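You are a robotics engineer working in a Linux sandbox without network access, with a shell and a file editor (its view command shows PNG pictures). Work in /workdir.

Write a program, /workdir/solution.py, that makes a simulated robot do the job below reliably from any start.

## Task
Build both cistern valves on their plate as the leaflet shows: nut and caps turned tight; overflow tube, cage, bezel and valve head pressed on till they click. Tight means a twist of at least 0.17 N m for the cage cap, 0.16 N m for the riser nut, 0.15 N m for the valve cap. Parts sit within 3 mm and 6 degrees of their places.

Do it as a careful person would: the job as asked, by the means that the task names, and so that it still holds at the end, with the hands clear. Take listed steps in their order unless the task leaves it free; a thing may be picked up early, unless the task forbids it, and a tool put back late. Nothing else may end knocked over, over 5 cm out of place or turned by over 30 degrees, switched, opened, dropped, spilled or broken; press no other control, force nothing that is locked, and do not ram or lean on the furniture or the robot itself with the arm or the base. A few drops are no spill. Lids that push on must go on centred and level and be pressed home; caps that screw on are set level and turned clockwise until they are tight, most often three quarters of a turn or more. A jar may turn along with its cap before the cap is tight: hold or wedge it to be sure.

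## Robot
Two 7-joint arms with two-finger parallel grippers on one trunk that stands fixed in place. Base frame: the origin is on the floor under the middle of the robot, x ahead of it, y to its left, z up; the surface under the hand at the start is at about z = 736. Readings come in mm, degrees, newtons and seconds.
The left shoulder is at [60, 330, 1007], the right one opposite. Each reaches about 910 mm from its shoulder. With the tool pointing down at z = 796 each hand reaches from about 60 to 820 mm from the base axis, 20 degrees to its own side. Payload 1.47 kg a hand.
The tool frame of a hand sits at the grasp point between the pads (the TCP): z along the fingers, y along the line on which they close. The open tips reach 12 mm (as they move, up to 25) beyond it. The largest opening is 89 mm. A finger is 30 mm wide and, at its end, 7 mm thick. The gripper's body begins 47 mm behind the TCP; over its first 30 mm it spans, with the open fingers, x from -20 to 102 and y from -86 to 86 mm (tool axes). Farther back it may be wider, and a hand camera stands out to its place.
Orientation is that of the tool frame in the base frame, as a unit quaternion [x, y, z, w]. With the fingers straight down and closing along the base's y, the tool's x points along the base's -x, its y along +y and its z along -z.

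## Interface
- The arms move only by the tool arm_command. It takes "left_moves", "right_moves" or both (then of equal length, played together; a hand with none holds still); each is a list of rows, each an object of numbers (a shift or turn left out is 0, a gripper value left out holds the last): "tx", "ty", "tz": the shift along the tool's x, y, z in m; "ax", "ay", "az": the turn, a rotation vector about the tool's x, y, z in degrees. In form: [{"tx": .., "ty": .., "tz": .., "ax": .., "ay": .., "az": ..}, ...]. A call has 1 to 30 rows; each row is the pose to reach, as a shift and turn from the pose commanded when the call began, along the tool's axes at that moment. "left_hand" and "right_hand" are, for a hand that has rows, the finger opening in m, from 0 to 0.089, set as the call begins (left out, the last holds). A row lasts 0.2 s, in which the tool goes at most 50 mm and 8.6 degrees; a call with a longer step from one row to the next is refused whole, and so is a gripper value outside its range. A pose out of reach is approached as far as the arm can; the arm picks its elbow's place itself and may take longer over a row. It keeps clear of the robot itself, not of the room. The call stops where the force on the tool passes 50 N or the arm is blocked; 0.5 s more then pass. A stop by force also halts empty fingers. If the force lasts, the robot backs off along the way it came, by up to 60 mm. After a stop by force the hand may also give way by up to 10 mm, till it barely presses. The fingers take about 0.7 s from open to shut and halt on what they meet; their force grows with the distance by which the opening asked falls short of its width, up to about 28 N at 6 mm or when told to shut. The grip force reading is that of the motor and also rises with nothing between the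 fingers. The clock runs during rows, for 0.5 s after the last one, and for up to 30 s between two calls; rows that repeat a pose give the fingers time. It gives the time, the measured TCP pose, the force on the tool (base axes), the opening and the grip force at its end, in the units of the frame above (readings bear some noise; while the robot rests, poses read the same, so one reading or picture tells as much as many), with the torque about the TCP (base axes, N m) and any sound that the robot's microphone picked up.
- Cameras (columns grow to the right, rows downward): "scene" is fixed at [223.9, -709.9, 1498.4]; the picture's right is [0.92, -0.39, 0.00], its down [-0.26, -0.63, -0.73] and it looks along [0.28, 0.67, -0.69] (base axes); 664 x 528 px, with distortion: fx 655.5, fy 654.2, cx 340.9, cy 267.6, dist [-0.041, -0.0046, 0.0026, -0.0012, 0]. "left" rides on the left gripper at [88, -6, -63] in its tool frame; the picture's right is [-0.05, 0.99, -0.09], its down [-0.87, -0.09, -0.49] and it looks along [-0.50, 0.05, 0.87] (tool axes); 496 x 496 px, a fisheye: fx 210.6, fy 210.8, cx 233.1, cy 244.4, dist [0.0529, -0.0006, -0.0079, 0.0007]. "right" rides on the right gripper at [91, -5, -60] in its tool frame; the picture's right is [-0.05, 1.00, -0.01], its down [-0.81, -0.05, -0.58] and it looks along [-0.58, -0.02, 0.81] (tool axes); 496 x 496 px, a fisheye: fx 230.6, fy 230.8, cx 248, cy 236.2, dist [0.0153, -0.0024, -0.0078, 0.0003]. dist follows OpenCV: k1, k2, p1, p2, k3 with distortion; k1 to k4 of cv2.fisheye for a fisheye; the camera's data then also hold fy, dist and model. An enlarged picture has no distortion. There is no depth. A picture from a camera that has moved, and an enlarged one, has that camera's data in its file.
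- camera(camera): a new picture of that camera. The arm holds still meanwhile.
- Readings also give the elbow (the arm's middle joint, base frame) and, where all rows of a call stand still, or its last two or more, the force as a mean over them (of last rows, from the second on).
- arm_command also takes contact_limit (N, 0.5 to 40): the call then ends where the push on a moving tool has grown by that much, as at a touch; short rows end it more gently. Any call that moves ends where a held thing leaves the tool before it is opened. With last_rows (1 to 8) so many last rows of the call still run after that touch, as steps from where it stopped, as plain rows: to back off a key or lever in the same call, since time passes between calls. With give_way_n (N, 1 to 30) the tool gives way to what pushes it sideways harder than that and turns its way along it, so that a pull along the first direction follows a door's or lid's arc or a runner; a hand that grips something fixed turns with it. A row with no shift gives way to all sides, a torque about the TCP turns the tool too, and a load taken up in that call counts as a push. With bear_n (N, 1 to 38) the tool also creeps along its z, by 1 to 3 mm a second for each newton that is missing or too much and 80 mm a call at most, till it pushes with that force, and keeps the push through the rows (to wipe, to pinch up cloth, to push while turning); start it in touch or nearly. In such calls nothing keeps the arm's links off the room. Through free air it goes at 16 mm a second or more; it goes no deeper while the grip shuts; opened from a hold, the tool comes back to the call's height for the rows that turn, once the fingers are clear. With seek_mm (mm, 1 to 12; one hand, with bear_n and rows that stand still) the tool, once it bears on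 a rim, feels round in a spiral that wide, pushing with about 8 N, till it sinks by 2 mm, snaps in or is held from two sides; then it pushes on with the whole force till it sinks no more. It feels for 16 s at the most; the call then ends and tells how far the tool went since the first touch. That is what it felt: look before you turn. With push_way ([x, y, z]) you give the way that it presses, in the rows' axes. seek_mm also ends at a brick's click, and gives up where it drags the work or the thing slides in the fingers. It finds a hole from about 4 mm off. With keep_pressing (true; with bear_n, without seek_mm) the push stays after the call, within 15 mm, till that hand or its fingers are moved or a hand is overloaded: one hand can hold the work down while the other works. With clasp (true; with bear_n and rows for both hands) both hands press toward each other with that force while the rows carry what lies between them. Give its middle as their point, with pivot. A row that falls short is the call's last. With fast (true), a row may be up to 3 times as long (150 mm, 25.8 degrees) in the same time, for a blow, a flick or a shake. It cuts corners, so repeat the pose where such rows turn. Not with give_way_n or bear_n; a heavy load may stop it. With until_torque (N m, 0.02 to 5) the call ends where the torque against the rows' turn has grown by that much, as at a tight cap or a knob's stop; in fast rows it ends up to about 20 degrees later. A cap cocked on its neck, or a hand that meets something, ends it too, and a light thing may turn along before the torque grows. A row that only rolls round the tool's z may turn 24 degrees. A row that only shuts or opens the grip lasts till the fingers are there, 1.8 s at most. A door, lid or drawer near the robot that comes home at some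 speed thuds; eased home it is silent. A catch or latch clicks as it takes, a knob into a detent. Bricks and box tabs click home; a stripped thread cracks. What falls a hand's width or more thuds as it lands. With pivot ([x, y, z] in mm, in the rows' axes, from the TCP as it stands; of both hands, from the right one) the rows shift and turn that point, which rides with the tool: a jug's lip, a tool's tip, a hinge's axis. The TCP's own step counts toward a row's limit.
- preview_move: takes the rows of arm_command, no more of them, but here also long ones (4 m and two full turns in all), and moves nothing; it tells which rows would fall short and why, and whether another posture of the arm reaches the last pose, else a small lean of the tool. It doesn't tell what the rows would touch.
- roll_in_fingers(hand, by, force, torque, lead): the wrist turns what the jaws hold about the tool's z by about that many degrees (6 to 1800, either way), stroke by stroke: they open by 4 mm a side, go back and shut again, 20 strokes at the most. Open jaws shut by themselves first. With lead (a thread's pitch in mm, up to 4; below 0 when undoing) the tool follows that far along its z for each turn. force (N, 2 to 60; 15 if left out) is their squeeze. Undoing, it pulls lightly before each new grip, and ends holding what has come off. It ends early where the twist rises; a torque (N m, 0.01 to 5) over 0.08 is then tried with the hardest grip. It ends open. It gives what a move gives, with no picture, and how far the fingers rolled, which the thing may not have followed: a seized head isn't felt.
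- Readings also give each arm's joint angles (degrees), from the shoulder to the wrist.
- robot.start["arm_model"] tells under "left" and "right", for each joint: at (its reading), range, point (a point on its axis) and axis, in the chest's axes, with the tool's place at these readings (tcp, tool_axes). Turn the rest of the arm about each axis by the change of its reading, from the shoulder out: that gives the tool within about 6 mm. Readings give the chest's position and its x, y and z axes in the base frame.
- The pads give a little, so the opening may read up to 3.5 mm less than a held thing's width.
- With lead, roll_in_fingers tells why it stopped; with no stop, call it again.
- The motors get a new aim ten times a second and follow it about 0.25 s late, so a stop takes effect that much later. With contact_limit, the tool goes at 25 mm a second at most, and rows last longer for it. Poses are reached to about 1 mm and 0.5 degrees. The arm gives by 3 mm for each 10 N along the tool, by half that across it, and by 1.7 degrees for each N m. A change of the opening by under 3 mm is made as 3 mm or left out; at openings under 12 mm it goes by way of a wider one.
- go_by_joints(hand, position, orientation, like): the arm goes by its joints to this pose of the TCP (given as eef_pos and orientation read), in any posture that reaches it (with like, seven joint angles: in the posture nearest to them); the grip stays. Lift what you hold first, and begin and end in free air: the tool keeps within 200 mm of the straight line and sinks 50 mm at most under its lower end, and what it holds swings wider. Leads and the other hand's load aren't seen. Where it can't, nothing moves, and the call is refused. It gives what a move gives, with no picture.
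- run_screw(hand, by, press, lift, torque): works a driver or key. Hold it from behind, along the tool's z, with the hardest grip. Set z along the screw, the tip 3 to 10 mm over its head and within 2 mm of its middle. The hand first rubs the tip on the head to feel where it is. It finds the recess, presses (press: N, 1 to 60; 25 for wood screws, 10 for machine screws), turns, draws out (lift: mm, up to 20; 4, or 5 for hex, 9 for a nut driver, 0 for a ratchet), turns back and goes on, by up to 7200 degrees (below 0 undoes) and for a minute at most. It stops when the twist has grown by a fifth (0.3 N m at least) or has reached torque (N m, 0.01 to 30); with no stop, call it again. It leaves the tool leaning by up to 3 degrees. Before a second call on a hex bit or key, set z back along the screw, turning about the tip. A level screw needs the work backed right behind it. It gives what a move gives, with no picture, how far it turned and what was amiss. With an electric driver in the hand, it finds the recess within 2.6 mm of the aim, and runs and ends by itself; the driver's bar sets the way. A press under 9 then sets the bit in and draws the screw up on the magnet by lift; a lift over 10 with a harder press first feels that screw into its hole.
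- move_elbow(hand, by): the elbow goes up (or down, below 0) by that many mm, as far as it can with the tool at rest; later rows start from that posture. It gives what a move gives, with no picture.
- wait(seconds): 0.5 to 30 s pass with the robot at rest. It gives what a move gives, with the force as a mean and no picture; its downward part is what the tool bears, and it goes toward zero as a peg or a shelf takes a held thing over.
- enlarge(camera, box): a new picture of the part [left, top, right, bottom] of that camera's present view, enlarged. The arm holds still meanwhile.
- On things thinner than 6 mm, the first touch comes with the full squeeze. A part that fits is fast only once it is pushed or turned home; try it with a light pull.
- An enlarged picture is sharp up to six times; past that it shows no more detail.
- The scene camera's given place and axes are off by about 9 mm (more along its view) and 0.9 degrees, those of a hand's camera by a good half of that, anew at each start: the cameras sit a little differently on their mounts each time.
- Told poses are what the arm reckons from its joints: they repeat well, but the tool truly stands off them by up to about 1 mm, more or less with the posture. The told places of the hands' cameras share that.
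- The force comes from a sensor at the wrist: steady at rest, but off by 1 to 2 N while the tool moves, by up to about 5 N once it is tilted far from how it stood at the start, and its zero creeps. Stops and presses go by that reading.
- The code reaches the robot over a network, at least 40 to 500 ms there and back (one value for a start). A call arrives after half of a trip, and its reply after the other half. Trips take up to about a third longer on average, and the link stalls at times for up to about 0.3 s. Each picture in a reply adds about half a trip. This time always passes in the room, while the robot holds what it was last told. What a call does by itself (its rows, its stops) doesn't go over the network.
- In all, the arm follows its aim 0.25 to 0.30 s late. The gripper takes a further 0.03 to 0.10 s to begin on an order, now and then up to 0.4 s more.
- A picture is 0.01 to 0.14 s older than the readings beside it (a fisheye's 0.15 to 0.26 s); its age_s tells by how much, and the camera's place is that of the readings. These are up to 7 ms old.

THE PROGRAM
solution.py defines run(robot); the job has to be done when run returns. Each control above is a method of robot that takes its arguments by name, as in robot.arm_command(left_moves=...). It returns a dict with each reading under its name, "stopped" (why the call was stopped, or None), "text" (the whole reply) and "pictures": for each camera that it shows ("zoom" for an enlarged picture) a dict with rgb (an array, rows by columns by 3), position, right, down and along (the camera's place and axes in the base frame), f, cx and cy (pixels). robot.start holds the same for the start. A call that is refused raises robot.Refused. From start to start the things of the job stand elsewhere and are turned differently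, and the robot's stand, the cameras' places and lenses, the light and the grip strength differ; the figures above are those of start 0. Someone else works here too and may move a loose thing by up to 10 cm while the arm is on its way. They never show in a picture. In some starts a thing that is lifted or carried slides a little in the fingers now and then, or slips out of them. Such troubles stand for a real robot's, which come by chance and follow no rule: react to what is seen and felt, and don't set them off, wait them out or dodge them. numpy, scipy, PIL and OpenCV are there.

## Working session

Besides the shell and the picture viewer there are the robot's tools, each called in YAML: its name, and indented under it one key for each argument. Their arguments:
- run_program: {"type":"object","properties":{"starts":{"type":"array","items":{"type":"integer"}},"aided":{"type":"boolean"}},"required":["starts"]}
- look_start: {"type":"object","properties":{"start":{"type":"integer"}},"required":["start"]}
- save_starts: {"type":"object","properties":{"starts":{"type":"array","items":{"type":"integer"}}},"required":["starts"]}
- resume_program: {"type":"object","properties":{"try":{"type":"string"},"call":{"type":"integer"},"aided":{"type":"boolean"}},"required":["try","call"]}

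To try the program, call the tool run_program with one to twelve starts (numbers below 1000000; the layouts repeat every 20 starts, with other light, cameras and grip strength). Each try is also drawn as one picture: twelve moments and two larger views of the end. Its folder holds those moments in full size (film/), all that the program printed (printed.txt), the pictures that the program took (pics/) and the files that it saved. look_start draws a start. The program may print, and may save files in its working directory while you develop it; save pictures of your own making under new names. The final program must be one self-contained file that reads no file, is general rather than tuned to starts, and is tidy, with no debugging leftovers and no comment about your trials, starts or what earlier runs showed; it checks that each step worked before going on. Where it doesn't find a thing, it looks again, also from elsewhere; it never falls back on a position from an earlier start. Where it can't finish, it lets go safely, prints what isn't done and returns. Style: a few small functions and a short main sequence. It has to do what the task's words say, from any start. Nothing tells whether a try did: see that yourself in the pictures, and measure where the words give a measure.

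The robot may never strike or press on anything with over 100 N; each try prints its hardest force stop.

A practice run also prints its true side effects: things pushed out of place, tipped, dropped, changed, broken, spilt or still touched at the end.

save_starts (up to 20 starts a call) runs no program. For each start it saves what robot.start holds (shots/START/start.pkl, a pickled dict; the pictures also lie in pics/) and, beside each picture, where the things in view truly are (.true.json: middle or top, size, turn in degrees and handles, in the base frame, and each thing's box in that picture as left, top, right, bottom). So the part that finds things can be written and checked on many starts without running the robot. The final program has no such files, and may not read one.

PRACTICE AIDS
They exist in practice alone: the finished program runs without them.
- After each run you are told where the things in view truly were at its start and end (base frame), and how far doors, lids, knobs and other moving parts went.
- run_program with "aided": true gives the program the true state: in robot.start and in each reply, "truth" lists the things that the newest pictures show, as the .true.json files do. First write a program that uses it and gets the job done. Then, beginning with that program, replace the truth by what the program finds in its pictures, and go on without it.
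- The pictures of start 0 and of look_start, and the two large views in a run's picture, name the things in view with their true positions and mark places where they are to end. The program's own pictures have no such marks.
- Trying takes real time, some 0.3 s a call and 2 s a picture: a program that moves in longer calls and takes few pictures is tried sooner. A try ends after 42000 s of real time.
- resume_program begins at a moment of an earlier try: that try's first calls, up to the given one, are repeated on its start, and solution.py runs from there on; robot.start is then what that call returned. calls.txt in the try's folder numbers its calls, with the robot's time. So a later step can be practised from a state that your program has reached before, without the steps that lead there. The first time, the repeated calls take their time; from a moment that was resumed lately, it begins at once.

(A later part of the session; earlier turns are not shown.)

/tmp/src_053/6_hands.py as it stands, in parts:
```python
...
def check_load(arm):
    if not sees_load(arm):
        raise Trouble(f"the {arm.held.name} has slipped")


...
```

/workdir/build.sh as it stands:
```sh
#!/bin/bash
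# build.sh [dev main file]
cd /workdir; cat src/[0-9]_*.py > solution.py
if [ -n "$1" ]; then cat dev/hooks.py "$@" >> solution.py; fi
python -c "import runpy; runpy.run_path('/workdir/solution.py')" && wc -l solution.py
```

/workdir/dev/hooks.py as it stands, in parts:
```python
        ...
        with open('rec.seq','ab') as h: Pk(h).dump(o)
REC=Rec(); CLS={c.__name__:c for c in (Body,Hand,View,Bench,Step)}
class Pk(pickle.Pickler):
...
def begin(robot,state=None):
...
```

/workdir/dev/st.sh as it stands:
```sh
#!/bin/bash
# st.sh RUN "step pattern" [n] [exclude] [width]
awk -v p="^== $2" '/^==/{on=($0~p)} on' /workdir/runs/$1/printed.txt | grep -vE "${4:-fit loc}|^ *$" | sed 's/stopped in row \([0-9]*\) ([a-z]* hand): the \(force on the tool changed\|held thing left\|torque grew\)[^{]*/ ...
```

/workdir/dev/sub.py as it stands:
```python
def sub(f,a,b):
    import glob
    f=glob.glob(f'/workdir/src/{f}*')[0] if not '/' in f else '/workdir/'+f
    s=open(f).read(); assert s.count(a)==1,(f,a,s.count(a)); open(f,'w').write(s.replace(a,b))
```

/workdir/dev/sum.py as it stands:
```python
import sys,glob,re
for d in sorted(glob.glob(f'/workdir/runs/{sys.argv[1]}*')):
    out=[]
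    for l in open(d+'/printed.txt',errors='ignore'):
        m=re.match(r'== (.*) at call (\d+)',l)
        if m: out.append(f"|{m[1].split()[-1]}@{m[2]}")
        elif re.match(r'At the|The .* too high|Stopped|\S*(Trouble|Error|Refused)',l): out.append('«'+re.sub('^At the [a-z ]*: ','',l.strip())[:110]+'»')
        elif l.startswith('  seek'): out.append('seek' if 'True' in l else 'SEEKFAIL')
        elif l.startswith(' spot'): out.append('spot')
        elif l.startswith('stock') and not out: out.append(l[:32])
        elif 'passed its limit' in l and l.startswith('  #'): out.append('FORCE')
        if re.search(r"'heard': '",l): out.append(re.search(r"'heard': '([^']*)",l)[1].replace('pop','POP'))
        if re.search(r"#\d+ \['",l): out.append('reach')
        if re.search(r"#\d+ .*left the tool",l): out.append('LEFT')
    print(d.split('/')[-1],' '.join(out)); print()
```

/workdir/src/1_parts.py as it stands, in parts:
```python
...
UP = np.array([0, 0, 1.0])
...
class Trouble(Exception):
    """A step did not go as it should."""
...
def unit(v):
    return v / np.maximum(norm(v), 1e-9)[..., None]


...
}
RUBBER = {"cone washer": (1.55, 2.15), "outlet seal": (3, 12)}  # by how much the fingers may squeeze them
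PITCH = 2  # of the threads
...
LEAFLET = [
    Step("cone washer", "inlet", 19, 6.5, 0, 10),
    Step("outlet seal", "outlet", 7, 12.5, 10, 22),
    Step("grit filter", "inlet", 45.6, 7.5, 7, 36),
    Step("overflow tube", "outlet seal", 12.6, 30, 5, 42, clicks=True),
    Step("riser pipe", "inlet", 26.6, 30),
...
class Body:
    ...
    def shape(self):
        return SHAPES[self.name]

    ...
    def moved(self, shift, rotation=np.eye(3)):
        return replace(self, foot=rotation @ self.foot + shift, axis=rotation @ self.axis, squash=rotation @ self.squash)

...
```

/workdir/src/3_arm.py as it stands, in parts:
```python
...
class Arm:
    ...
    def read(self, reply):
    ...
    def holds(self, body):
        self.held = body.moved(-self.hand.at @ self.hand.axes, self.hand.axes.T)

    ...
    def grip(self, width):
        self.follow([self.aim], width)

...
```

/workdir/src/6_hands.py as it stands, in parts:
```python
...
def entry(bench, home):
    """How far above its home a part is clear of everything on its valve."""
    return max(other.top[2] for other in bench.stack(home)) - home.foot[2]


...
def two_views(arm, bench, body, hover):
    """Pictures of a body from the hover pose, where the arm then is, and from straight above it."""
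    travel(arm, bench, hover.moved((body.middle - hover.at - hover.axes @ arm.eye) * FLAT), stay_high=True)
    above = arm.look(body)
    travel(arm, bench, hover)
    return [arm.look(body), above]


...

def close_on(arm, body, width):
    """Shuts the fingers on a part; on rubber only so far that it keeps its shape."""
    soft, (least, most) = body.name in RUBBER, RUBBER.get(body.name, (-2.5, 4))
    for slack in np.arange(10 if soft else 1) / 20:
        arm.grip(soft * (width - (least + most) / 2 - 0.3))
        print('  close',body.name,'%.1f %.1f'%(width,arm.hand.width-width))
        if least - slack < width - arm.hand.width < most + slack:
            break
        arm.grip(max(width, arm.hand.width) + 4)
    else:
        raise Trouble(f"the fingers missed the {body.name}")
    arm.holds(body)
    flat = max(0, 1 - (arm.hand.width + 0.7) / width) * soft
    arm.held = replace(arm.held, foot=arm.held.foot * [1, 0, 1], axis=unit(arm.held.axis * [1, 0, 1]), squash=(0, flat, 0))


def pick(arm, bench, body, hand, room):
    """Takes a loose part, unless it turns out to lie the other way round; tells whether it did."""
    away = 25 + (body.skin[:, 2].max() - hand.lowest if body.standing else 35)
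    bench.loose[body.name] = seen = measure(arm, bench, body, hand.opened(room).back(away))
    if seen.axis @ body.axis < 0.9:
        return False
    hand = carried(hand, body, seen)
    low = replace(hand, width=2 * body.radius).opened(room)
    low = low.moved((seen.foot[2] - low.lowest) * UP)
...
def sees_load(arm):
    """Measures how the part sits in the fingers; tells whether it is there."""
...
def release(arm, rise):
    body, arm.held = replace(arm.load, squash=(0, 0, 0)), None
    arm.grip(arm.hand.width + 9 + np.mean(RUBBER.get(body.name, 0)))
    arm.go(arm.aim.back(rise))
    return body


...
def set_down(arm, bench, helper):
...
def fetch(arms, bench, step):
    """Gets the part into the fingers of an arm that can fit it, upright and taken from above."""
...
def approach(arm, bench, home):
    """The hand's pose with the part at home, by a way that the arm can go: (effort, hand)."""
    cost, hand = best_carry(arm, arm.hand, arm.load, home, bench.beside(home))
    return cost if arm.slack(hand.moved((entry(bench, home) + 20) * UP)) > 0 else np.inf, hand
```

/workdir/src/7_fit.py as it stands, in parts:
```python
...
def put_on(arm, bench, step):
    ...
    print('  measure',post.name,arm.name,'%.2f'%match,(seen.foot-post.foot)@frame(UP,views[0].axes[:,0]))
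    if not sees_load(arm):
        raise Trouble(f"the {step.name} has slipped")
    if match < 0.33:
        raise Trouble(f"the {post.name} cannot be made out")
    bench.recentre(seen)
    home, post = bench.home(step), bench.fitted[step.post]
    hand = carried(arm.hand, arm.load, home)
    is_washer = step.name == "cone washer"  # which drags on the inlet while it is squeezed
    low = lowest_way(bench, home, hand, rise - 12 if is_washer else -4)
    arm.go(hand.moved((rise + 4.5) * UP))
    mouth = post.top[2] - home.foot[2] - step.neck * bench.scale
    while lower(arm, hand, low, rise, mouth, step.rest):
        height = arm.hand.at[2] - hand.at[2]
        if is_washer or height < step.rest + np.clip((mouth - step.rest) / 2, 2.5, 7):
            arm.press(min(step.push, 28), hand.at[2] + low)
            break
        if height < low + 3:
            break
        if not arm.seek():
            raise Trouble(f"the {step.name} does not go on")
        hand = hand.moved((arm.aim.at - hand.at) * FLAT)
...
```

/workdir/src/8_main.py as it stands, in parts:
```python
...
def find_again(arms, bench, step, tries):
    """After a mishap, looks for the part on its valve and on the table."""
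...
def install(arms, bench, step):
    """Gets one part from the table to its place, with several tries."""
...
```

run_program:
  starts: [24,25,56,59,40,41,42,43,46,48,49,50]
  aided: true

```text
start 24: the program ran to its end; ended at 241 s after 194 calls; force stops 0; side effects: none; picture: runs/061_start24/film.png
truly, at the start (base frame, mm): outlet seal middle [400.0, 506.0, 754.0], turned 1.0 degrees; half flush float middle [344.0, 292.0, 758.0], turned -88.0 degrees; float spacer middle [301.0, 353.0, 754.0], turned 126.0 degrees; full flush float middle [550.0, 504.0, 754.0], turned -102.0 degrees; ring button middle [598.0, 378.0, 757.0], turned -110.0 degrees; centre button middle [410.0, 54.0, 759.0], turned -160.0 degrees; cone washer middle [312.0, -98.0, 749.0], turned -9.0 degrees; grit filter middle [420.0, 12.0, 756.0], turned -165.0 degrees; riser pipe middle [405.0, -268.0, 790.0], turned -152.0 degrees; float stop middle [320.0, -202.0, 752.0], turned 81.0 degrees; fill float middle [650.0, -284.0, 765.0], turned 108.0 degrees; diaphragm middle [351.0, -4.0, 753.0], turned -46.0 degrees; overflow tube middle [367.0, 139.0, 762.0], turned 156.0 degrees; valve cage middle [459.0, 361.0, 778.0], turned -88.0 degrees; cage cap middle [714.0, 505.0, 757.0], turned 72.0 degrees; button bezel middle [593.0, 101.0, 760.0], turned 35.0 degrees
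truly, at the end (base frame, mm): outlet seal middle [400.0, 506.0, 754.0], turned 1.0 degrees; half flush float middle [344.0, 292.0, 758.0], turned -88.0 degrees; float spacer middle [301.0, 353.0, 754.0], turned 126.0 degrees; full flush float middle [550.0, 504.0, 754.0], turned -102.0 degrees; ring button middle [598.0, 378.0, 757.0], turned -110.0 degrees; centre button middle [410.0, 54.0, 759.0], turned -160.0 degrees; cone washer middle [489.0, -24.0, 778.0], turned -7.0 degrees; grit filter middle [420.0, 12.0, 756.0], turned -165.0 degrees; riser pipe middle [405.0, -268.0, 790.0], turned -152.0 degrees; float stop middle [320.0, -202.0, 752.0], turned 81.0 degrees; fill float middle [650.0, -284.0, 765.0], turned 108.0 degrees; diaphragm middle [351.0, -4.0, 753.0], turned -46.0 degrees; overflow tube middle [367.0, 139.0, 762.0], turned 156.0 degrees; valve cage middle [459.0, 361.0, 778.0], turned -88.0 degrees; cage cap middle [714.0, 505.0, 757.0], turned 72.0 degrees; button bezel middle [593.0, 101.0, 760.0], turned 35.0 degrees

start 25: the program ran to its end; ended at 248 s after 156 calls; force stops 0; side effects: none; picture: runs/061_start25/film.png
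truly, at the start (base frame, mm): outlet seal middle [533.0, 129.0, 752.0], turned -153.0 degrees; half flush float middle [397.0, 85.0, 756.0], turned 148.0 degrees; float spacer middle [541.0, 370.0, 752.0], turned -80.0 degrees; full flush float middle [375.0, -247.0, 752.0], turned 143.0 degrees; ring button middle [492.0, 261.0, 755.0], turned 78.0 degrees; centre button middle [732.0, 258.0, 757.0], turned 27.0 degrees; cone washer middle [336.0, -113.0, 747.0], turned 177.0 degrees; grit filter middle [641.0, -75.0, 754.0], turned 11.0 degrees; riser pipe middle [378.0, 0.0, 791.0], turned 64.0 degrees; float stop middle [394.0, -303.0, 750.0], turned 3.0 degrees; fill float middle [459.0, -252.0, 765.0], turned -107.0 degrees; diaphragm middle [368.0, -520.0, 751.0], turned -155.0 degrees; overflow tube middle [644.0, -188.0, 761.0], turned -21.0 degrees; valve cage middle [611.0, 259.0, 779.0], turned 96.0 degrees; cage cap middle [617.0, -454.0, 756.0], turned 152.0 degrees; button bezel middle [341.0, 240.0, 758.0], turned 8.0 degrees
truly, at the end (base frame, mm): outlet seal middle [533.0, 129.0, 752.0], turned -153.0 degrees; half flush float middle [397.0, 85.0, 756.0], turned 148.0 degrees; float spacer middle [541.0, 370.0, 752.0], turned -80.0 degrees; full flush float middle [375.0, -247.0, 752.0], turned 143.0 degrees; ring button middle [492.0, 261.0, 755.0], turned 78.0 degrees; centre button middle [732.0, 258.0, 757.0], turned 27.0 degrees; cone washer middle [333.0, -115.0, 747.0], turned 175.0 degrees; grit filter middle [641.0, -75.0, 754.0], turned 11.0 degrees; riser pipe middle [378.0, 0.0, 791.0], turned 64.0 degrees; float stop middle [394.0, -303.0, 750.0], turned 3.0 degrees; fill float middle [459.0, -252.0, 765.0], turned -107.0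 degrees; diaphragm middle [368.0, -520.0, 751.0], turned -155.0 degrees; overflow tube middle [644.0, -188.0, 761.0], turned -21.0 degrees; valve cage middle [611.0, 259.0, 779.0], turned 96.0 degrees; cage cap middle [617.0, -454.0, 756.0], turned 152.0 degrees; button bezel middle [341.0, 240.0, 758.0], turned 8.0 degrees

start 56: the program ran to its end; ended at 280 s after 190 calls; force stops 0; side effects: none; picture: runs/061_start56/film.png
truly, at the start (base frame, mm): outlet seal middle [450.0, -374.0, 747.0], turned -167.0 degrees; half flush float middle [461.0, -79.0, 751.0], turned -86.0 degrees; float spacer middle [575.0, -367.0, 747.0], turned 110.0 degrees; full flush float middle [430.0, -267.0, 747.0], turned 47.0 degrees; ring button middle [435.0, 138.0, 750.0], turned 47.0 degrees; centre button middle [550.0, -498.0, 752.0], turned -42.0 degrees; cone washer middle [720.0, -257.0, 741.0], turned 89.0 degrees; grit filter middle [455.0, 45.0, 749.0], turned -131.0 degrees; riser pipe middle [369.0, -208.0, 786.0], turned -118.0 degrees; float stop middle [644.0, -270.0, 745.0], turned -119.0 degrees; fill float middle [687.0, -68.0, 759.0], turned -148.0 degrees; diaphragm middle [475.0, 225.0, 746.0], turned -31.0 degrees; overflow tube middle [855.0, 237.0, 755.0], turned -34.0 degrees; valve cage middle [710.0, 194.0, 773.0], turned 88.0 degrees; cage cap middle [468.0, 371.0, 750.0], turned 28.0 degrees; button bezel middle [551.0, 248.0, 753.0], turned 105.0 degrees
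truly, at the end (base frame, mm): outlet seal middle [450.0, -374.0, 747.0], turned -167.0 degrees; half flush float middle [461.0, -79.0, 751.0], turned -86.0 degrees; float spacer middle [575.0, -367.0, 747.0], turned 110.0 degrees; full flush float middle [430.0, -267.0, 747.0], turned 47.0 degrees; ring button middle [435.0, 138.0, 750.0], turned 47.0 degrees; centre button middle [550.0, -498.0, 752.0], turned -42.0 degrees; cone washer middle [557.0, -166.0, 773.0], turned -54.0 degrees; grit filter middle [455.0, 45.0, 749.0], turned -131.0 degrees; riser pipe middle [369.0, -208.0, 786.0], turned -118.0 degrees; float stop middle [644.0, -270.0, 745.0], turned -119.0 degrees; fill float middle [687.0, -68.0, 759.0], turned -148.0 degrees; diaphragm middle [475.0, 225.0, 746.0], turned -31.0 degrees; overflow tube middle [855.0, 237.0, 755.0], turned -34.0 degrees; valve cage middle [710.0, 194.0, 773.0], turned 88.0 degrees; cage cap middle [468.0, 371.0, 750.0], turned 28.0 degrees; button bezel middle [551.0, 248.0, 753.0], turned 105.0 degrees

start 59: the program ran to its end; ended at 251 s after 193 calls; force stops 0; side effects: none; picture: runs/061_start59/film.png
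truly, at the start (base frame, mm): outlet seal middle [519.0, -384.0, 756.0], turned 39.0 degrees; half flush float middle [410.0, 368.0, 760.0], turned -173.0 degrees; float spacer middle [587.0, -293.0, 756.0], turned 140.0 degrees; full flush float middle [311.0, 397.0, 756.0], turned -23.0 degrees; ring button middle [417.0, -150.0, 759.0], turned 87.0 degrees; centre button middle [327.0, -159.0, 760.0], turned 0.0 degrees; cone washer middle [403.0, 69.0, 752.0], turned 158.0 degrees; grit filter middle [566.0, 48.0, 758.0], turned 110.0 degrees; riser pipe middle [557.0, 113.0, 791.0], turned -151.0 degrees; float stop middle [327.0, 143.0, 754.0], turned 4.0 degrees; fill float middle [356.0, -38.0, 767.0], turned 137.0 degrees; diaphragm middle [393.0, 470.0, 755.0], turned 66.0 degrees; overflow tube middle [474.0, 229.0, 768.0], turned 103.0 degrees; valve cage middle [291.0, 533.0, 780.0], turned -157.0 degrees; cage cap middle [610.0, 358.0, 759.0], turned 164.0 degrees; button bezel middle [645.0, -175.0, 762.0], turned -41.0 degrees
truly, at the end (base frame, mm): outlet seal middle [519.0, -384.0, 756.0], turned 39.0 degrees; half flush float middle [410.0, 368.0, 760.0], turned -173.0 degrees; float spacer middle [587.0, -293.0, 756.0], turned 140.0 degrees; full flush float middle [311.0, 397.0, 756.0], turned -23.0 degrees; ring button middle [417.0, -150.0, 759.0], turned 87.0 degrees; centre button middle [327.0, -159.0, 760.0], turned 0.0 degrees; cone washer middle [364.0, 139.0, 752.0], turned 155.0 degrees; grit filter middle [566.0, 48.0, 758.0], turned 110.0 degrees; riser pipe middle [557.0, 113.0, 791.0], turned -151.0 degrees; float stop middle [327.0, 143.0, 754.0], turned 4.0 degrees; fill float middle [356.0, -38.0, 767.0], turned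 137.0 degrees; diaphragm middle [393.0, 470.0, 755.0], turned 66.0 degrees; overflow tube middle [474.0, 229.0, 768.0], turned 103.0 degrees; valve cage middle [291.0, 533.0, 780.0], turned -157.0 degrees; cage cap middle [610.0, 358.0, 759.0], turned 164.0 degrees; button bezel middle [645.0, -175.0, 762.0], turned -41.0 degrees

start 40: the program ran to its end; ended at 280 s after 193 calls; force stops 0; side effects: none; picture: runs/061_start40/film.png
truly, at the start (base frame, mm): outlet seal middle [352.0, 148.0, 744.0], turned 122.0 degrees; half flush float middle [620.0, -9.0, 748.0], turned 7.0 degrees; float spacer middle [576.0, 354.0, 744.0], turned 172.0 degrees; full flush float middle [394.0, -223.0, 744.0], turned 60.0 degrees; ring button middle [315.0, 52.0, 747.0], turned 123.0 degrees; centre button middle [301.0, -100.0, 749.0], turned 153.0 degrees; cone washer middle [451.0, -97.0, 740.0], turned 16.0 degrees; grit filter middle [359.0, -292.0, 746.0], turned -150.0 degrees; riser pipe middle [523.0, -166.0, 780.0], turned 109.0 degrees; float stop middle [584.0, -221.0, 743.0], turned 152.0 degrees; fill float middle [654.0, -328.0, 756.0], turned 61.0 degrees; diaphragm middle [510.0, -295.0, 744.0], turned -111.0 degrees; overflow tube middle [595.0, 94.0, 752.0], turned -25.0 degrees; valve cage middle [611.0, 493.0, 768.0], turned 26.0 degrees; cage cap middle [636.0, 87.0, 748.0], turned 171.0 degrees; button bezel middle [498.0, 220.0, 750.0], turned -41.0 degrees
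truly, at the end (base frame, mm): outlet seal middle [352.0, 148.0, 744.0], turned 122.0 degrees; half flush float middle [620.0, -9.0, 748.0], turned 7.0 degrees; float spacer middle [576.0, 354.0, 744.0], turned 172.0 degrees; full flush float middle [394.0, -223.0, 744.0], turned 60.0 degrees; ring button middle [315.0, 52.0, 747.0], turned 123.0 degrees; centre button middle [301.0, -100.0, 749.0], turned 153.0 degrees; cone washer middle [500.0, -12.0, 768.0], turned -5.0 degrees; grit filter middle [359.0, -292.0, 746.0], turned -150.0 degrees; riser pipe middle [523.0, -166.0, 780.0], turned 109.0 degrees; float stop middle [584.0, -221.0, 743.0], turned 152.0 degrees; fill float middle [654.0, -328.0, 756.0], turned 61.0 degrees; diaphragm middle [510.0, -295.0, 744.0], turned -111.0 degrees; overflow tube middle [595.0, 94.0, 752.0], turned -25.0 degrees; valve cage middle [611.0, 493.0, 768.0], turned 26.0 degrees; cage cap middle [636.0, 87.0, 748.0], turned 171.0 degrees; button bezel middle [498.0, 220.0, 750.0], turned -41.0 degrees

start 41: the program ran to its end; ended at 290 s after 191 calls; force stops 0; side effects: none; picture: runs/061_start41/film.png
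truly, at the start (base frame, mm): outlet seal middle [369.0, -340.0, 740.0], turned -61.0 degrees; half flush float middle [668.0, -175.0, 744.0], turned 117.0 degrees; float spacer middle [528.0, -521.0, 740.0], turned 84.0 degrees; full flush float middle [597.0, -430.0, 740.0], turned -10.0 degrees; ring button middle [438.0, 221.0, 743.0], turned 143.0 degrees; centre button middle [321.0, -424.0, 744.0], turned 123.0 degrees; cone washer middle [548.0, 130.0, 735.0], turned 42.0 degrees; grit filter middle [707.0, 114.0, 742.0], turned -158.0 degrees; riser pipe middle [472.0, -191.0, 776.0], turned 167.0 degrees; float stop middle [663.0, -92.0, 738.0], turned 174.0 degrees; fill float middle [424.0, 132.0, 751.0], turned -77.0 degrees; diaphragm middle [607.0, -87.0, 739.0], turned 87.0 degrees; overflow tube middle [332.0, 98.0, 748.0], turned 176.0 degrees; valve cage middle [777.0, 219.0, 764.0], turned -137.0 degrees; cage cap middle [385.0, 331.0, 743.0], turned 14.0 degrees; button bezel middle [399.0, -74.0, 745.0], turned 24.0 degrees
truly, at the end (base frame, mm): outlet seal middle [369.0, -340.0, 740.0], turned -61.0 degrees; half flush float middle [668.0, -175.0, 744.0], turned 117.0 degrees; float spacer middle [528.0, -521.0, 740.0], turned 84.0 degrees; full flush float middle [597.0, -430.0, 740.0], turned -10.0 degrees; ring button middle [438.0, 221.0, 743.0], turned 143.0 degrees; centre button middle [321.0, -424.0, 744.0], turned 123.0 degrees; cone washer middle [504.0, -106.0, 764.0], turned -3.0 degrees; grit filter middle [707.0, 114.0, 742.0], turned -158.0 degrees; riser pipe middle [472.0, -191.0, 776.0], turned 167.0 degrees; float stop middle [663.0, -92.0, 738.0], turned 174.0 degrees; fill float middle [424.0, 132.0, 751.0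], turned -77.0 degrees; diaphragm middle [607.0, -87.0, 739.0], turned 87.0 degrees; overflow tube middle [332.0, 98.0, 748.0], turned 176.0 degrees; valve cage middle [777.0, 219.0, 764.0], turned -137.0 degrees; cage cap middle [385.0, 331.0, 743.0], turned 14.0 degrees; button bezel middle [399.0, -74.0, 745.0], turned 24.0 degrees

start 42: the program ran to its end; ended at 297 s after 191 calls; force stops 0; side effects: none; picture: runs/061_start42/film.png
truly, at the start (base frame, mm): outlet seal middle [776.0, -154.0, 749.0], turned 63.0 degrees; half flush float middle [437.0, 480.0, 753.0], turned -18.0 degrees; float spacer middle [637.0, -34.0, 749.0], turned 69.0 degrees; full flush float middle [521.0, 504.0, 749.0], turned 180.0 degrees; ring button middle [574.0, 16.0, 752.0], turned -93.0 degrees; centre button middle [263.0, 596.0, 754.0], turned -42.0 degrees; cone washer middle [363.0, 148.0, 744.0], turned 123.0 degrees; grit filter middle [532.0, -264.0, 751.0], turned -140.0 degrees; riser pipe middle [543.0, -207.0, 788.0], turned -82.0 degrees; float stop middle [592.0, 277.0, 747.0], turned 110.0 degrees; fill float middle [410.0, -114.0, 761.0], turned -115.0 degrees; diaphragm middle [340.0, 222.0, 748.0], turned 13.0 degrees; overflow tube middle [396.0, 75.0, 757.0], turned 176.0 degrees; valve cage middle [466.0, 343.0, 782.0], turned -99.0 degrees; cage cap middle [646.0, 91.0, 753.0], turned 46.0 degrees; button bezel middle [526.0, -123.0, 755.0], turned -17.0 degrees
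truly, at the end (base frame, mm): outlet seal middle [776.0, -154.0, 749.0], turned 63.0 degrees; half flush float middle [437.0, 480.0, 753.0], turned -18.0 degrees; float spacer middle [637.0, -34.0, 749.0], turned 69.0 degrees; full flush float middle [521.0, 504.0, 749.0], turned 180.0 degrees; ring button middle [574.0, 16.0, 752.0], turned -93.0 degrees; centre button middle [263.0, 596.0, 754.0], turned -42.0 degrees; cone washer middle [500.0, 87.0, 775.0], turned 106.0 degrees; grit filter middle [532.0, -264.0, 751.0], turned -140.0 degrees; riser pipe middle [543.0, -207.0, 788.0], turned -82.0 degrees; float stop middle [592.0, 277.0, 747.0], turned 110.0 degrees; fill float middle [410.0, -114.0, 761.0], turned -115.0 degrees; diaphragm middle [340.0, 222.0, 748.0], turned 13.0 degrees; overflow tube middle [396.0, 75.0, 757.0], turned 176.0 degrees; valve cage middle [466.0, 343.0, 782.0], turned -99.0 degrees; cage cap middle [646.0, 91.0, 753.0], turned 46.0 degrees; button bezel middle [526.0, -123.0, 755.0], turned -17.0 degrees

start 43: the program ran to its end; ended at 247 s after 159 calls; force stops 0; side effects: none; picture: runs/061_start43/film.png
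truly, at the start (base frame, mm): outlet seal middle [360.0, 67.0, 739.0], turned -97.0 degrees; half flush float middle [246.0, 516.0, 743.0], turned 57.0 degrees; float spacer middle [262.0, 392.0, 739.0], turned -154.0 degrees; full flush float middle [373.0, 310.0, 739.0], turned 41.0 degrees; ring button middle [443.0, 330.0, 742.0], turned 103.0 degrees; centre button middle [494.0, -99.0, 744.0], turned 4.0 degrees; cone washer middle [382.0, 246.0, 734.0], turned -156.0 degrees; grit filter middle [304.0, 233.0, 741.0], turned -73.0 degrees; riser pipe middle [585.0, 3.0, 778.0], turned -97.0 degrees; float stop middle [386.0, 447.0, 737.0], turned -136.0 degrees; fill float middle [377.0, -126.0, 751.0], turned 91.0 degrees; diaphragm middle [522.0, -149.0, 738.0], turned 4.0 degrees; overflow tube middle [542.0, 134.0, 748.0], turned 169.0 degrees; valve cage middle [516.0, 468.0, 765.0], turned 168.0 degrees; cage cap middle [449.0, -185.0, 743.0], turned -53.0 degrees; button bezel middle [593.0, -124.0, 745.0], turned 175.0 degrees
truly, at the end (base frame, mm): outlet seal middle [360.0, 67.0, 739.0], turned -97.0 degrees; half flush float middle [246.0, 516.0, 743.0], turned 57.0 degrees; float spacer middle [262.0, 392.0, 739.0], turned -154.0 degrees; full flush float middle [373.0, 310.0, 739.0], turned 41.0 degrees; ring button middle [443.0, 330.0, 742.0], turned 103.0 degrees; centre button middle [494.0, -99.0, 744.0], turned 4.0 degrees; cone washer middle [443.0, 34.0, 746.0], turned -107.0 degrees; grit filter middle [304.0, 233.0, 741.0], turned -73.0 degrees; riser pipe middle [585.0, 3.0, 778.0], turned -97.0 degrees; float stop middle [386.0, 447.0, 737.0], turned -136.0 degrees; fill float middle [377.0, -126.0, 751.0], turned 91.0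 degrees; diaphragm middle [522.0, -149.0, 738.0], turned 4.0 degrees; overflow tube middle [542.0, 134.0, 748.0], turned 169.0 degrees; valve cage middle [516.0, 468.0, 765.0], turned 168.0 degrees; cage cap middle [449.0, -185.0, 743.0], turned -53.0 degrees; button bezel middle [593.0, -124.0, 745.0], turned 175.0 degrees

start 46: the program ran to its end; ended at 268 s after 187 calls; force stops 0; side effects: none; picture: runs/061_start46/film.png
truly, at the start (base frame, mm): outlet seal middle [649.0, 81.0, 752.0], turned 80.0 degrees; half flush float middle [339.0, 467.0, 756.0], turned -56.0 degrees; float spacer middle [433.0, -241.0, 752.0], turned 44.0 degrees; full flush float middle [468.0, 250.0, 752.0], turned -99.0 degrees; ring button middle [498.0, 327.0, 755.0], turned 92.0 degrees; centre button middle [375.0, 168.0, 757.0], turned 9.0 degrees; cone washer middle [517.0, -160.0, 747.0], turned -20.0 degrees; grit filter middle [355.0, -12.0, 754.0], turned -117.0 degrees; riser pipe middle [458.0, 81.0, 791.0], turned 164.0 degrees; float stop middle [646.0, -14.0, 750.0], turned -160.0 degrees; fill float middle [502.0, -306.0, 765.0], turned -179.0 degrees; diaphragm middle [565.0, 469.0, 751.0], turned 113.0 degrees; overflow tube middle [357.0, 254.0, 761.0], turned -160.0 degrees; valve cage middle [842.0, 350.0, 779.0], turned -24.0 degrees; cage cap middle [355.0, 360.0, 756.0], turned -159.0 degrees; button bezel middle [674.0, 174.0, 758.0], turned 44.0 degrees
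truly, at the end (base frame, mm): outlet seal middle [649.0, 81.0, 752.0], turned 80.0 degrees; half flush float middle [339.0, 467.0, 756.0], turned -56.0 degrees; float spacer middle [433.0, -241.0, 752.0], turned 44.0 degrees; full flush float middle [468.0, 250.0, 752.0], turned -99.0 degrees; ring button middle [498.0, 327.0, 755.0], turned 92.0 degrees; centre button middle [375.0, 168.0, 757.0], turned 9.0 degrees; cone washer middle [549.0, 6.0, 778.0], turned 12.0 degrees; grit filter middle [355.0, -12.0, 754.0], turned -117.0 degrees; riser pipe middle [458.0, 81.0, 791.0], turned 164.0 degrees; float stop middle [646.0, -14.0, 750.0], turned -160.0 degrees; fill float middle [502.0, -306.0, 765.0], turned -179.0 degrees; diaphragm middle [565.0, 469.0, 751.0], turned 113.0 degrees; overflow tube middle [357.0, 254.0, 761.0], turned -160.0 degrees; valve cage middle [842.0, 350.0, 779.0], turned -24.0 degrees; cage cap middle [355.0, 360.0, 756.0], turned -159.0 degrees; button bezel middle [674.0, 174.0, 758.0], turned 44.0 degrees

start 48: the program ran to its end; ended at 314 s after 193 calls; force stops 0; side effects: none; picture: runs/061_start48/film.png
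truly, at the start (base frame, mm): outlet seal middle [616.0, 458.0, 748.0], turned 127.0 degrees; half flush float middle [390.0, 365.0, 752.0], turned 165.0 degrees; float spacer middle [477.0, -144.0, 748.0], turned -40.0 degrees; full flush float middle [725.0, -257.0, 748.0], turned -131.0 degrees; ring button middle [500.0, -201.0, 751.0], turned 85.0 degrees; centre button middle [422.0, -22.0, 753.0], turned 160.0 degrees; cone washer middle [366.0, 208.0, 743.0], turned 41.0 degrees; grit filter middle [442.0, 113.0, 750.0], turned -53.0 degrees; riser pipe middle [644.0, -83.0, 787.0], turned -3.0 degrees; float stop middle [340.0, 506.0, 746.0], turned -143.0 degrees; fill float middle [654.0, -159.0, 760.0], turned -154.0 degrees; diaphragm middle [635.0, 127.0, 747.0], turned -98.0 degrees; overflow tube middle [687.0, 66.0, 757.0], turned -143.0 degrees; valve cage middle [741.0, 411.0, 774.0], turned -28.0 degrees; cage cap middle [420.0, -282.0, 751.0], turned -85.0 degrees; button bezel middle [722.0, 106.0, 754.0], turned -160.0 degrees
truly, at the end (base frame, mm): outlet seal middle [616.0, 458.0, 748.0], turned 127.0 degrees; half flush float middle [390.0, 365.0, 752.0], turned 165.0 degrees; float spacer middle [477.0, -144.0, 748.0], turned -40.0 degrees; full flush float middle [725.0, -257.0, 748.0], turned -131.0 degrees; ring button middle [500.0, -201.0, 751.0], turned 85.0 degrees; centre button middle [422.0, -22.0, 753.0], turned 160.0 degrees; cone washer middle [543.0, 10.0, 774.0], turned 71.0 degrees; grit filter middle [442.0, 113.0, 750.0], turned -53.0 degrees; riser pipe middle [644.0, -83.0, 787.0], turned -3.0 degrees; float stop middle [340.0, 506.0, 746.0], turned -143.0 degrees; fill float middle [654.0, -159.0, 760.0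], turned -154.0 degrees; diaphragm middle [635.0, 127.0, 747.0], turned -98.0 degrees; overflow tube middle [687.0, 66.0, 757.0], turned -143.0 degrees; valve cage middle [741.0, 411.0, 774.0], turned -28.0 degrees; cage cap middle [420.0, -282.0, 751.0], turned -85.0 degrees; button bezel middle [722.0, 106.0, 754.0], turned -160.0 degrees

start 49: the program ran to its end; ended at 261 s after 198 calls; force stops 0; side effects: none; picture: runs/061_start49/film.png
truly, at the start (base frame, mm): outlet seal middle [397.0, 26.0, 754.0], turned -98.0 degrees; half flush float middle [420.0, -207.0, 758.0], turned 87.0 degrees; float spacer middle [585.0, 111.0, 754.0], turned -86.0 degrees; full flush float middle [275.0, 458.0, 754.0], turned 107.0 degrees; ring button middle [621.0, -9.0, 757.0], turned 128.0 degrees; centre button middle [287.0, 311.0, 758.0], turned 120.0 degrees; cone washer middle [503.0, -106.0, 749.0], turned -44.0 degrees; grit filter middle [370.0, 246.0, 756.0], turned 58.0 degrees; riser pipe middle [445.0, -310.0, 790.0], turned 45.0 degrees; float stop middle [362.0, -301.0, 752.0], turned 54.0 degrees; fill float middle [583.0, -444.0, 765.0], turned 115.0 degrees; diaphragm middle [301.0, -47.0, 753.0], turned -157.0 degrees; overflow tube middle [517.0, 385.0, 762.0], turned 147.0 degrees; valve cage middle [615.0, 542.0, 778.0], turned 100.0 degrees; cage cap middle [484.0, 286.0, 757.0], turned 171.0 degrees; button bezel middle [379.0, 124.0, 760.0], turned -73.0 degrees
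truly, at the end (base frame, mm): outlet seal middle [397.0, 26.0, 754.0], turned -98.0 degrees; half flush float middle [420.0, -207.0, 758.0], turned 87.0 degrees; float spacer middle [585.0, 111.0, 754.0], turned -86.0 degrees; full flush float middle [275.0, 458.0, 754.0], turned 107.0 degrees; ring button middle [621.0, -9.0, 757.0], turned 128.0 degrees; centre button middle [287.0, 311.0, 758.0], turned 120.0 degrees; cone washer middle [495.0, -12.0, 778.0], turned 10.0 degrees; grit filter middle [370.0, 246.0, 756.0], turned 58.0 degrees; riser pipe middle [445.0, -310.0, 790.0], turned 45.0 degrees; float stop middle [362.0, -301.0, 752.0], turned 54.0 degrees; fill float middle [583.0, -444.0, 765.0], turned 115.0 degrees; diaphragm middle [301.0, -47.0, 753.0], turned -157.0 degrees; overflow tube middle [517.0, 385.0, 762.0], turned 147.0 degrees; valve cage middle [615.0, 542.0, 778.0], turned 100.0 degrees; cage cap middle [484.0, 286.0, 757.0], turned 171.0 degrees; button bezel middle [379.0, 124.0, 760.0], turned -73.0 degrees

start 50: the program ran to its end; ended at 340 s after 194 calls; force stops 0; side effects: none; picture: runs/061_start50/film.png
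truly, at the start (base frame, mm): outlet seal middle [563.0, 167.0, 742.0], turned 16.0 degrees; half flush float middle [370.0, -270.0, 746.0], turned -14.0 degrees; float spacer middle [404.0, 110.0, 742.0], turned -101.0 degrees; full flush float middle [354.0, -52.0, 742.0], turned -44.0 degrees; ring button middle [300.0, -243.0, 745.0], turned -81.0 degrees; centre button middle [248.0, -513.0, 747.0], turned 99.0 degrees; cone washer middle [427.0, 31.0, 738.0], turned -43.0 degrees; grit filter middle [523.0, -202.0, 744.0], turned -166.0 degrees; riser pipe middle [248.0, -281.0, 778.0], turned -99.0 degrees; float stop middle [318.0, 106.0, 740.0], turned -136.0 degrees; fill float middle [268.0, -386.0, 754.0], turned 114.0 degrees; diaphragm middle [561.0, -481.0, 741.0], turned -126.0 degrees; overflow tube middle [376.0, 282.0, 750.0], turned 138.0 degrees; valve cage middle [709.0, 197.0, 766.0], turned 41.0 degrees; cage cap middle [607.0, -36.0, 746.0], turned 145.0 degrees; button bezel middle [324.0, -139.0, 748.0], turned -134.0 degrees
truly, at the end (base frame, mm): outlet seal middle [563.0, 167.0, 742.0], turned 16.0 degrees; half flush float middle [370.0, -270.0, 746.0], turned -14.0 degrees; float spacer middle [404.0, 110.0, 742.0], turned -101.0 degrees; full flush float middle [354.0, -52.0, 742.0], turned -44.0 degrees; ring button middle [300.0, -243.0, 745.0], turned -81.0 degrees; centre button middle [248.0, -513.0, 747.0], turned 99.0 degrees; cone washer middle [459.0, -185.0, 766.0], turned -3.0 degrees; grit filter middle [523.0, -202.0, 744.0], turned -166.0 degrees; riser pipe middle [248.0, -281.0, 778.0], turned -99.0 degrees; float stop middle [318.0, 106.0, 740.0], turned -136.0 degrees; fill float middle [268.0, -386.0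, 754.0], turned 114.0 degrees; diaphragm middle [561.0, -481.0, 741.0], turned -126.0 degrees; overflow tube middle [376.0, 282.0, 750.0], turned 138.0 degrees; valve cage middle [709.0, 197.0, 766.0], turned 41.0 degrees; cage cap middle [607.0, -36.0, 746.0], turned 145.0 degrees; button bezel middle [324.0, -139.0, 748.0], turned -134.0 degrees
```

```bash
cd /workdir && grep -h "Error" runs/061*/printed.txt | sort | uniq -c; sed -i 's/(Body,Hand,View,Bench,Step)/(Body,Hand,View,Bench,Step,Stencil)/' dev/hooks.py; python dev/sum.py 061 | grep . | sed 's/«_pickle.*//' | cut -c1-200; for s in 25 43 59; do dev/st.sh 061_start$s "cone washer" 24 "fit loc|File|\^\^|held" 170 | grep -v "^ *[a-z_ ,]*[=(]"; echo; done
```

```text
     12 _pickle.PicklingError: Can't pickle <class '<run_path>.Stencil'>: import of module '<run_path>' failed
061_start24 stock 19 level 740.1 scale 0.987 |washer@125 
061_start25 stock 19 level 739.1 scale 1.078 |washer@124 LEFT «the cone washer has slipped.» 
061_start40 stock 19 level 740.4 scale 0.961 |washer@127 
061_start41 stock 19 level 740.0 scale 1.001 |washer@126 
061_start42 stock 19 level 739.1 scale 1.082 |washer@125 
061_start43 stock 19 level 739.3 scale 1.058 |washer@127 thud «the cone washer has slipped.» 
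061_start46 stock 19 level 739.2 scale 1.071 |washer@125 LEFT 
061_start48 stock 19 level 739.2 scale 1.069 |washer@125 LEFT 
061_start49 stock 19 level 740.0 scale 1.004 |washer@125 
061_start50 stock 19 level 740.2 scale 0.982 |washer@129 
061_start56 stock 19 level 739.0 scale 1.085 |washer@124 
061_start59 stock 19 level 740.4 scale 0.964 |washer@128 «the cone washer is not where it was.» «the cone washer has slipped.» 
 grip right [338.66 -114.28 766.71] [0. -0. -27.74] w 31.0 22
 measure cone washer right 0.84 col 0.7 [-2.18 -0.46 -0.14]
 #133 214s arm_ r {'contact_limit': 3} 11 [335.2 -111.9 765.2] F [-0.4 -0.3 0.7] M [0.03 -0.06 -0.01] w 53.2 0.5 row9 force on the tool changed 
 press #135 [2. 755.79] 761.2:5(2) 761.3:1(1) drift [0.2 0.2]
 TOUCH cone washer right -0.51 table 0.02
 close cone washer 31.0 -2.2
 #138 221s arm_ r {'right_hand': 0.035} 1 [335.7 -112.3 770.4] F [-0.3 -0.2 0.0] M [0.04 -0.04 -0.01] w 35.2 0.1 
 #139 223s arm_ r {'right_hand': 0.0289} 1 [335.7 -112.3 770.4] F [-0.4 -0.3 -0.1] M [0.06 -0.05 -0.01] w 30.0 1.1 
 close cone washer 31.0 -1.0
 #140 224s arm_ r {'right_hand': 0.035} 1 [335.7 -112.3 770.4] F [-0.6 -0.2 -0.1] M [0.04 -0.09 -0.01] w 34.8 0.1 
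 #141 225s arm_ r {'right_hand': 0.0289} 1 [335.7 -112.3 770.5] F [-0.3 0.0 -0.2] M [0.02 -0.05 -0.01] w 29.5 1.2 
 close cone washer 31.0 -1.5
 LOAD cone washer right 0.76 [-0.4 0.52 -0.78]
 measure inlet right 0.85 [0.03 -1.64 -1.22]
 LOAD cone washer right 0.21 [-0.06 0.05 -7.03]
At the cone washer: the cone washer has slipped.
 LOAD cone washer right 0.22 [0.28 -0.14 -7.85]
Traceback (most recent call last):

 grip left [377.56 245.62 766.59] [-0. -0. -55.12] w 30.5 22
 measure cone washer left 0.82 col 0.6 [-3.46 1.16 -0.27]
 #138 210s arm_ l {'contact_limit': 3} 11 [381.5 245.6 752.7] F [0.4 0.4 0.6] M [-0.04 0.05 0.0] w 52.0 0.2 row9 force on the tool changed 
 press #140 [2. 755.6] 761.6:6(2) 761.7:1(0) drift [0.2 0.1]
 TOUCH cone washer left 0.11 table 0.13
 #142 215s arm_ l {'left_hand': 0.0283} 1 [381.3 245.6 757.7] F [0.6 0.1 0.7] M [0.0 0.06 -0.01] w 28.9 1.3 
 close cone washer 30.5 -1.6
 LOAD cone washer left 0.80 [0.34 -0.26 -0.11]
 #148 224s arm_ l {} 6 [473.1 -0.9 873.5] F [0.6 0.2 0.2] M [-0.05 0.06 0.0] w 27.9 0.0 {'heard': 'thud'}
 measure inlet left 0.81 [1.31 -0.74 -0.52]
 LOAD cone washer left 0.23 [-0.32 -0.2 -9.34]
At the cone washer: the cone washer has slipped.
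 LOAD cone washer left 0.23 [-0.19 -0.2 -9.37]
Traceback (most recent call last):
_pickle.PicklingError: Can't pickle <class '<run_path>.Stencil'>: import of module '<run_path>' failed

 grip left [406.13 68.91 768.8] [0. -0. 37.03] w 27.7 22
 measure cone washer left 0.43 col 2.3 [0.43 -3.05 -0.18]
At the cone washer: the cone washer is not where it was.
stock 19 level 740.4 scale 0.964 float spacer [590. -292. 750.]; riser nut [356. -396. 751.]; diaphragm [396. 469. 748.]; half flush float [413. 368. 752.]; valve cap [47
 grip left [365.23 138.19 768.79] [0. -0. 22.15] w 27.7 22
 measure cone washer left 0.72 col 0.1 [-0.12 -0.53 -0.89]
 #165 219s arm_ l {'contact_limit': 3} 11 [364.6 137.7 770.6] F [-0.3 0.4 1.4] M [-0.07 -0.02 0.0] w 50.2 0.1 row9 force on the tool changed 
 press #167 [2. 757.47] 763.0:8(3) 763.1:2(1) drift [0. -0.1]
 TOUCH cone washer left -0.41 table -0.00
 #174 227s arm_ l {'left_hand': 0.0256} 1 [364.7 139.4 775.0] F [0.0 0.4 0.6] M [-0.05 -0.01 0.0] w 26.7 1.5 
 close cone washer 27.7 -1.0
 #175 228s arm_ l {'left_hand': 0.0317} 1 [364.8 139.4 775.0] F [-0.1 0.3 0.7] M [-0.04 -0.02 0.0] w 31.7 0.2 
 #176 229s arm_ l {'left_hand': 0.0256} 1 [364.7 139.4 775.0] F [-0.2 0.2 0.7] M [-0.02 -0.05 0.0] w 26.4 2.0 
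 close cone washer 27.7 -1.3
 #177 230s arm_ l {'left_hand': 0.0317} 1 [365.3 138.6 774.7] F [-0.3 0.2 0.7] M [-0.03 -0.04 0.0] w 31.4 0.2 
 #178 231s arm_ l {'left_hand': 0.0256} 1 [364.8 139.3 774.8] F [-0.2 0.5 1.0] M [-0.04 -0.05 0.0] w 26.1 1.5 
 close cone washer 27.7 -1.6
 LOAD cone washer left 0.47 [-0.09 0.16 5.9]
 measure inlet left 0.83 [0.05 -0.48 -1.4]
 LOAD cone washer left 0.13 [-0. -0.19 0.17]
At the cone washer: the cone washer has slipped.
 LOAD cone washer left 0.12 [0.02 -0.17 0.15]
Traceback (most recent call last):
```

```bash
cd /workdir && cp -r src /tmp/src_061 && python - <<'E'
exec(open('dev/sub.py').read())
sub('1_','''RUBBER = {"cone washer": (1.55, 2.15), "outlet seal": (3, 12)}  # by how much the fingers may squeeze them''','''RUBBER = {"cone washer": 5.5, "outlet seal": 7.8}  # by how much the fingers squeeze them''')
s=open('src/6_hands.py').read()
a=s.index('def close_on'); b=s.index('def pick(')
s=s[:a]+'''def squeeze(arm, width, by):
    """Sets the fingers so much narrower than the part between them; gives by how much it yields."""
    arm.grip(width - by)
    print('  close',arm.held.name,'%.1f %.1f %.1f'%(width,by,arm.hand.width-width))
    if arm.held.name in RUBBER:
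        arm.held = replace(arm.held, squash=(0, max(0, 1 - (arm.hand.width + 0.7) / width), 0))
    return width - arm.hand.width


def close_on(arm, body, width):
    """Shuts the fingers on a part; on rubber only so far that it keeps its shape."""
    arm.holds(body)
    arm.held = replace(arm.held, foot=arm.held.foot * [1, 0, 1], axis=unit(arm.held.axis * [1, 0, 1]))
    if not -2.5 < squeeze(arm, width, RUBBER.get(body.name, width)) < RUBBER.get(body.name, 0) + 4:
        release(arm, 30)
        raise Trouble(f"the fingers missed the {body.name}")


def ease(arm):
    """Lets the washer get nearly round again in the fingers, which takes a few tries with their play."""
    width = 2 * arm.held.radius
    for slack in np.arange(10) / 20:
        if squeeze(arm, width, 2.2) < 2.15 + slack:
            return
        squeeze(arm, width, RUBBER[arm.held.name])


'''+s[b:]
open('src/6_hands.py','w').write(s)
sub('6_','np.mean(RUBBER.get(body.name, 0))','RUBBER.get(body.name, 0)')
sub('7_','''    if not sees_load(arm):
        raise Trouble(f"the {step.name} has slipped")
''','''    is_washer = step.name == "cone washer"  # which drags on the inlet while it is squeezed
    if is_washer:
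        ease(arm)
    if not sees_load(arm):
        raise Trouble(f"the {step.name} has slipped")
''')
sub('7_','''    is_washer = step.name == "cone washer"  # which drags on the inlet while it is squeezed
    low =''','''    low =''')
E
cat > dev/m_x.py <<'E'
STATE='/workdir/runs/061_start25/state124.pkl'
def run(robot):
    try:
        robot,arms,bench=begin(robot,STATE)
        step=LEAFLET[0]
        for i in range(6):
          try:
            arm=fetch(arms,bench,step)
            home=bench.home(step)
            hover=approach(arm,bench,home)[1].moved((entry(bench,home)+20)*UP)
            two_views(arm,bench,bench.fitted['inlet'],hover)
            sees_load(arm); ease(arm); sees_load(arm)
            squeeze(arm,2*arm.held.radius,5.5); ease(arm); sees_load(arm); squeeze(arm,2*arm.held.radius,5.5)
            set_down(arm,bench,arm)
          except Trouble as e:
            print('TROUBLE',e); find_again(arms,bench,step,1)
        install(arms,bench,step)
    except Exception:
        traceback.print_exc(file=sys.stdout)
    print(' '*4000)
E
./build.sh dev/m_x.py
```

```text
1764 solution.py
```

resume_program:
  try: "061_start25"
  call: 124
  aided: true

```text
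start 25: the program ran to its end; ended at 606 s after 326 calls; force stops 0; side effects: none; picture: runs/062_start25/film.png
truly, at the start (base frame, mm): outlet seal middle [533.0, 129.0, 752.0], turned -153.0 degrees; half flush float middle [397.0, 85.0, 756.0], turned 148.0 degrees; float spacer middle [541.0, 370.0, 752.0], turned -80.0 degrees; full flush float middle [375.0, -247.0, 752.0], turned 143.0 degrees; ring button middle [492.0, 261.0, 755.0], turned 78.0 degrees; centre button middle [732.0, 258.0, 757.0], turned 27.0 degrees; cone washer middle [336.0, -113.0, 747.0], turned 177.0 degrees; grit filter middle [641.0, -75.0, 754.0], turned 11.0 degrees; riser pipe middle [378.0, 0.0, 791.0], turned 64.0 degrees; float stop middle [394.0, -303.0, 750.0], turned 3.0 degrees; fill float middle [459.0, -252.0, 765.0], turned -107.0 degrees; diaphragm middle [368.0, -520.0, 751.0], turned -155.0 degrees; overflow tube middle [644.0, -188.0, 761.0], turned -21.0 degrees; valve cage middle [611.0, 259.0, 779.0], turned 96.0 degrees; cage cap middle [617.0, -454.0, 756.0], turned 152.0 degrees; button bezel middle [341.0, 240.0, 758.0], turned 8.0 degrees
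truly, at the end (base frame, mm): outlet seal middle [533.0, 129.0, 752.0], turned -153.0 degrees; half flush float middle [397.0, 85.0, 756.0], turned 148.0 degrees; float spacer middle [541.0, 370.0, 752.0], turned -80.0 degrees; full flush float middle [375.0, -247.0, 752.0], turned 143.0 degrees; ring button middle [492.0, 261.0, 755.0], turned 78.0 degrees; centre button middle [732.0, 258.0, 757.0], turned 27.0 degrees; cone washer middle [439.0, -141.0, 754.0], turned 30.0 degrees; grit filter middle [641.0, -75.0, 754.0], turned 11.0 degrees; riser pipe middle [378.0, 0.0, 791.0], turned 64.0 degrees; float stop middle [394.0, -303.0, 750.0], turned 3.0 degrees; fill float middle [459.0, -252.0, 765.0], turned -107.0 degrees; diaphragm middle [368.0, -520.0, 751.0], turned -155.0 degrees; overflow tube middle [644.0, -188.0, 761.0], turned -21.0 degrees; valve cage middle [611.0, 259.0, 779.0], turned 96.0 degrees; cage cap middle [617.0, -454.0, 756.0], turned 152.0 degrees; button bezel middle [341.0, 240.0, 758.0], turned 8.0 degrees
```

```bash
cd /workdir && grep -E "close|LOAD|TROUBLE|At the|Error|_hand'|thud|put_on|after" runs/062_start25/printed.txt | sed "s/ arm_ . {'[a-z]*_hand'://; s/} 1 .* w / w /; s/cone washer //; s/  */ /g" | cut -c1-90 | head -90
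```

```text
 #137 220s 0.0255 w 26.5 3.2 
 close 31.0 5.5 -4.5
 LOAD right 0.79 [-0.14 0.34 -0.74]
 LOAD right 0.79 [-0.17 -0.36 0.16]
 #147 233s 0.0288 w 29.2 0.0 
 close 31.0 2.2 -1.8
 LOAD right 0.21 [ 0.46 -0.12 -9.38]
 #149 235s 0.0255 w 25.2 0.1 
 close 31.0 5.5 -5.8
 #150 236s 0.0288 w 29.2 0.1 
 close 31.0 2.2 -1.8
 LOAD right 0.22 [ 0.58 -0.17 -9.37]
 #152 238s 0.0255 w 25.2 0.1 
 close 31.0 5.5 -5.8
TROUBLE the is not where it was
TROUBLE no way to take the cone washer
TROUBLE no way to take the cone washer
TROUBLE no way to take the cone washer
TROUBLE no way to take the cone washer
At the cone washer: no way to take the cone washer.
At the cone washer: no way to take the cone washer.
At the cone washer: no way to take the cone washer.
At the cone washer: no way to take the cone washer.
At the cone washer: no way to take the cone washer.
At the cone washer: no way to take the cone washer.
At the cone washer: no way to take the cone washer.
```

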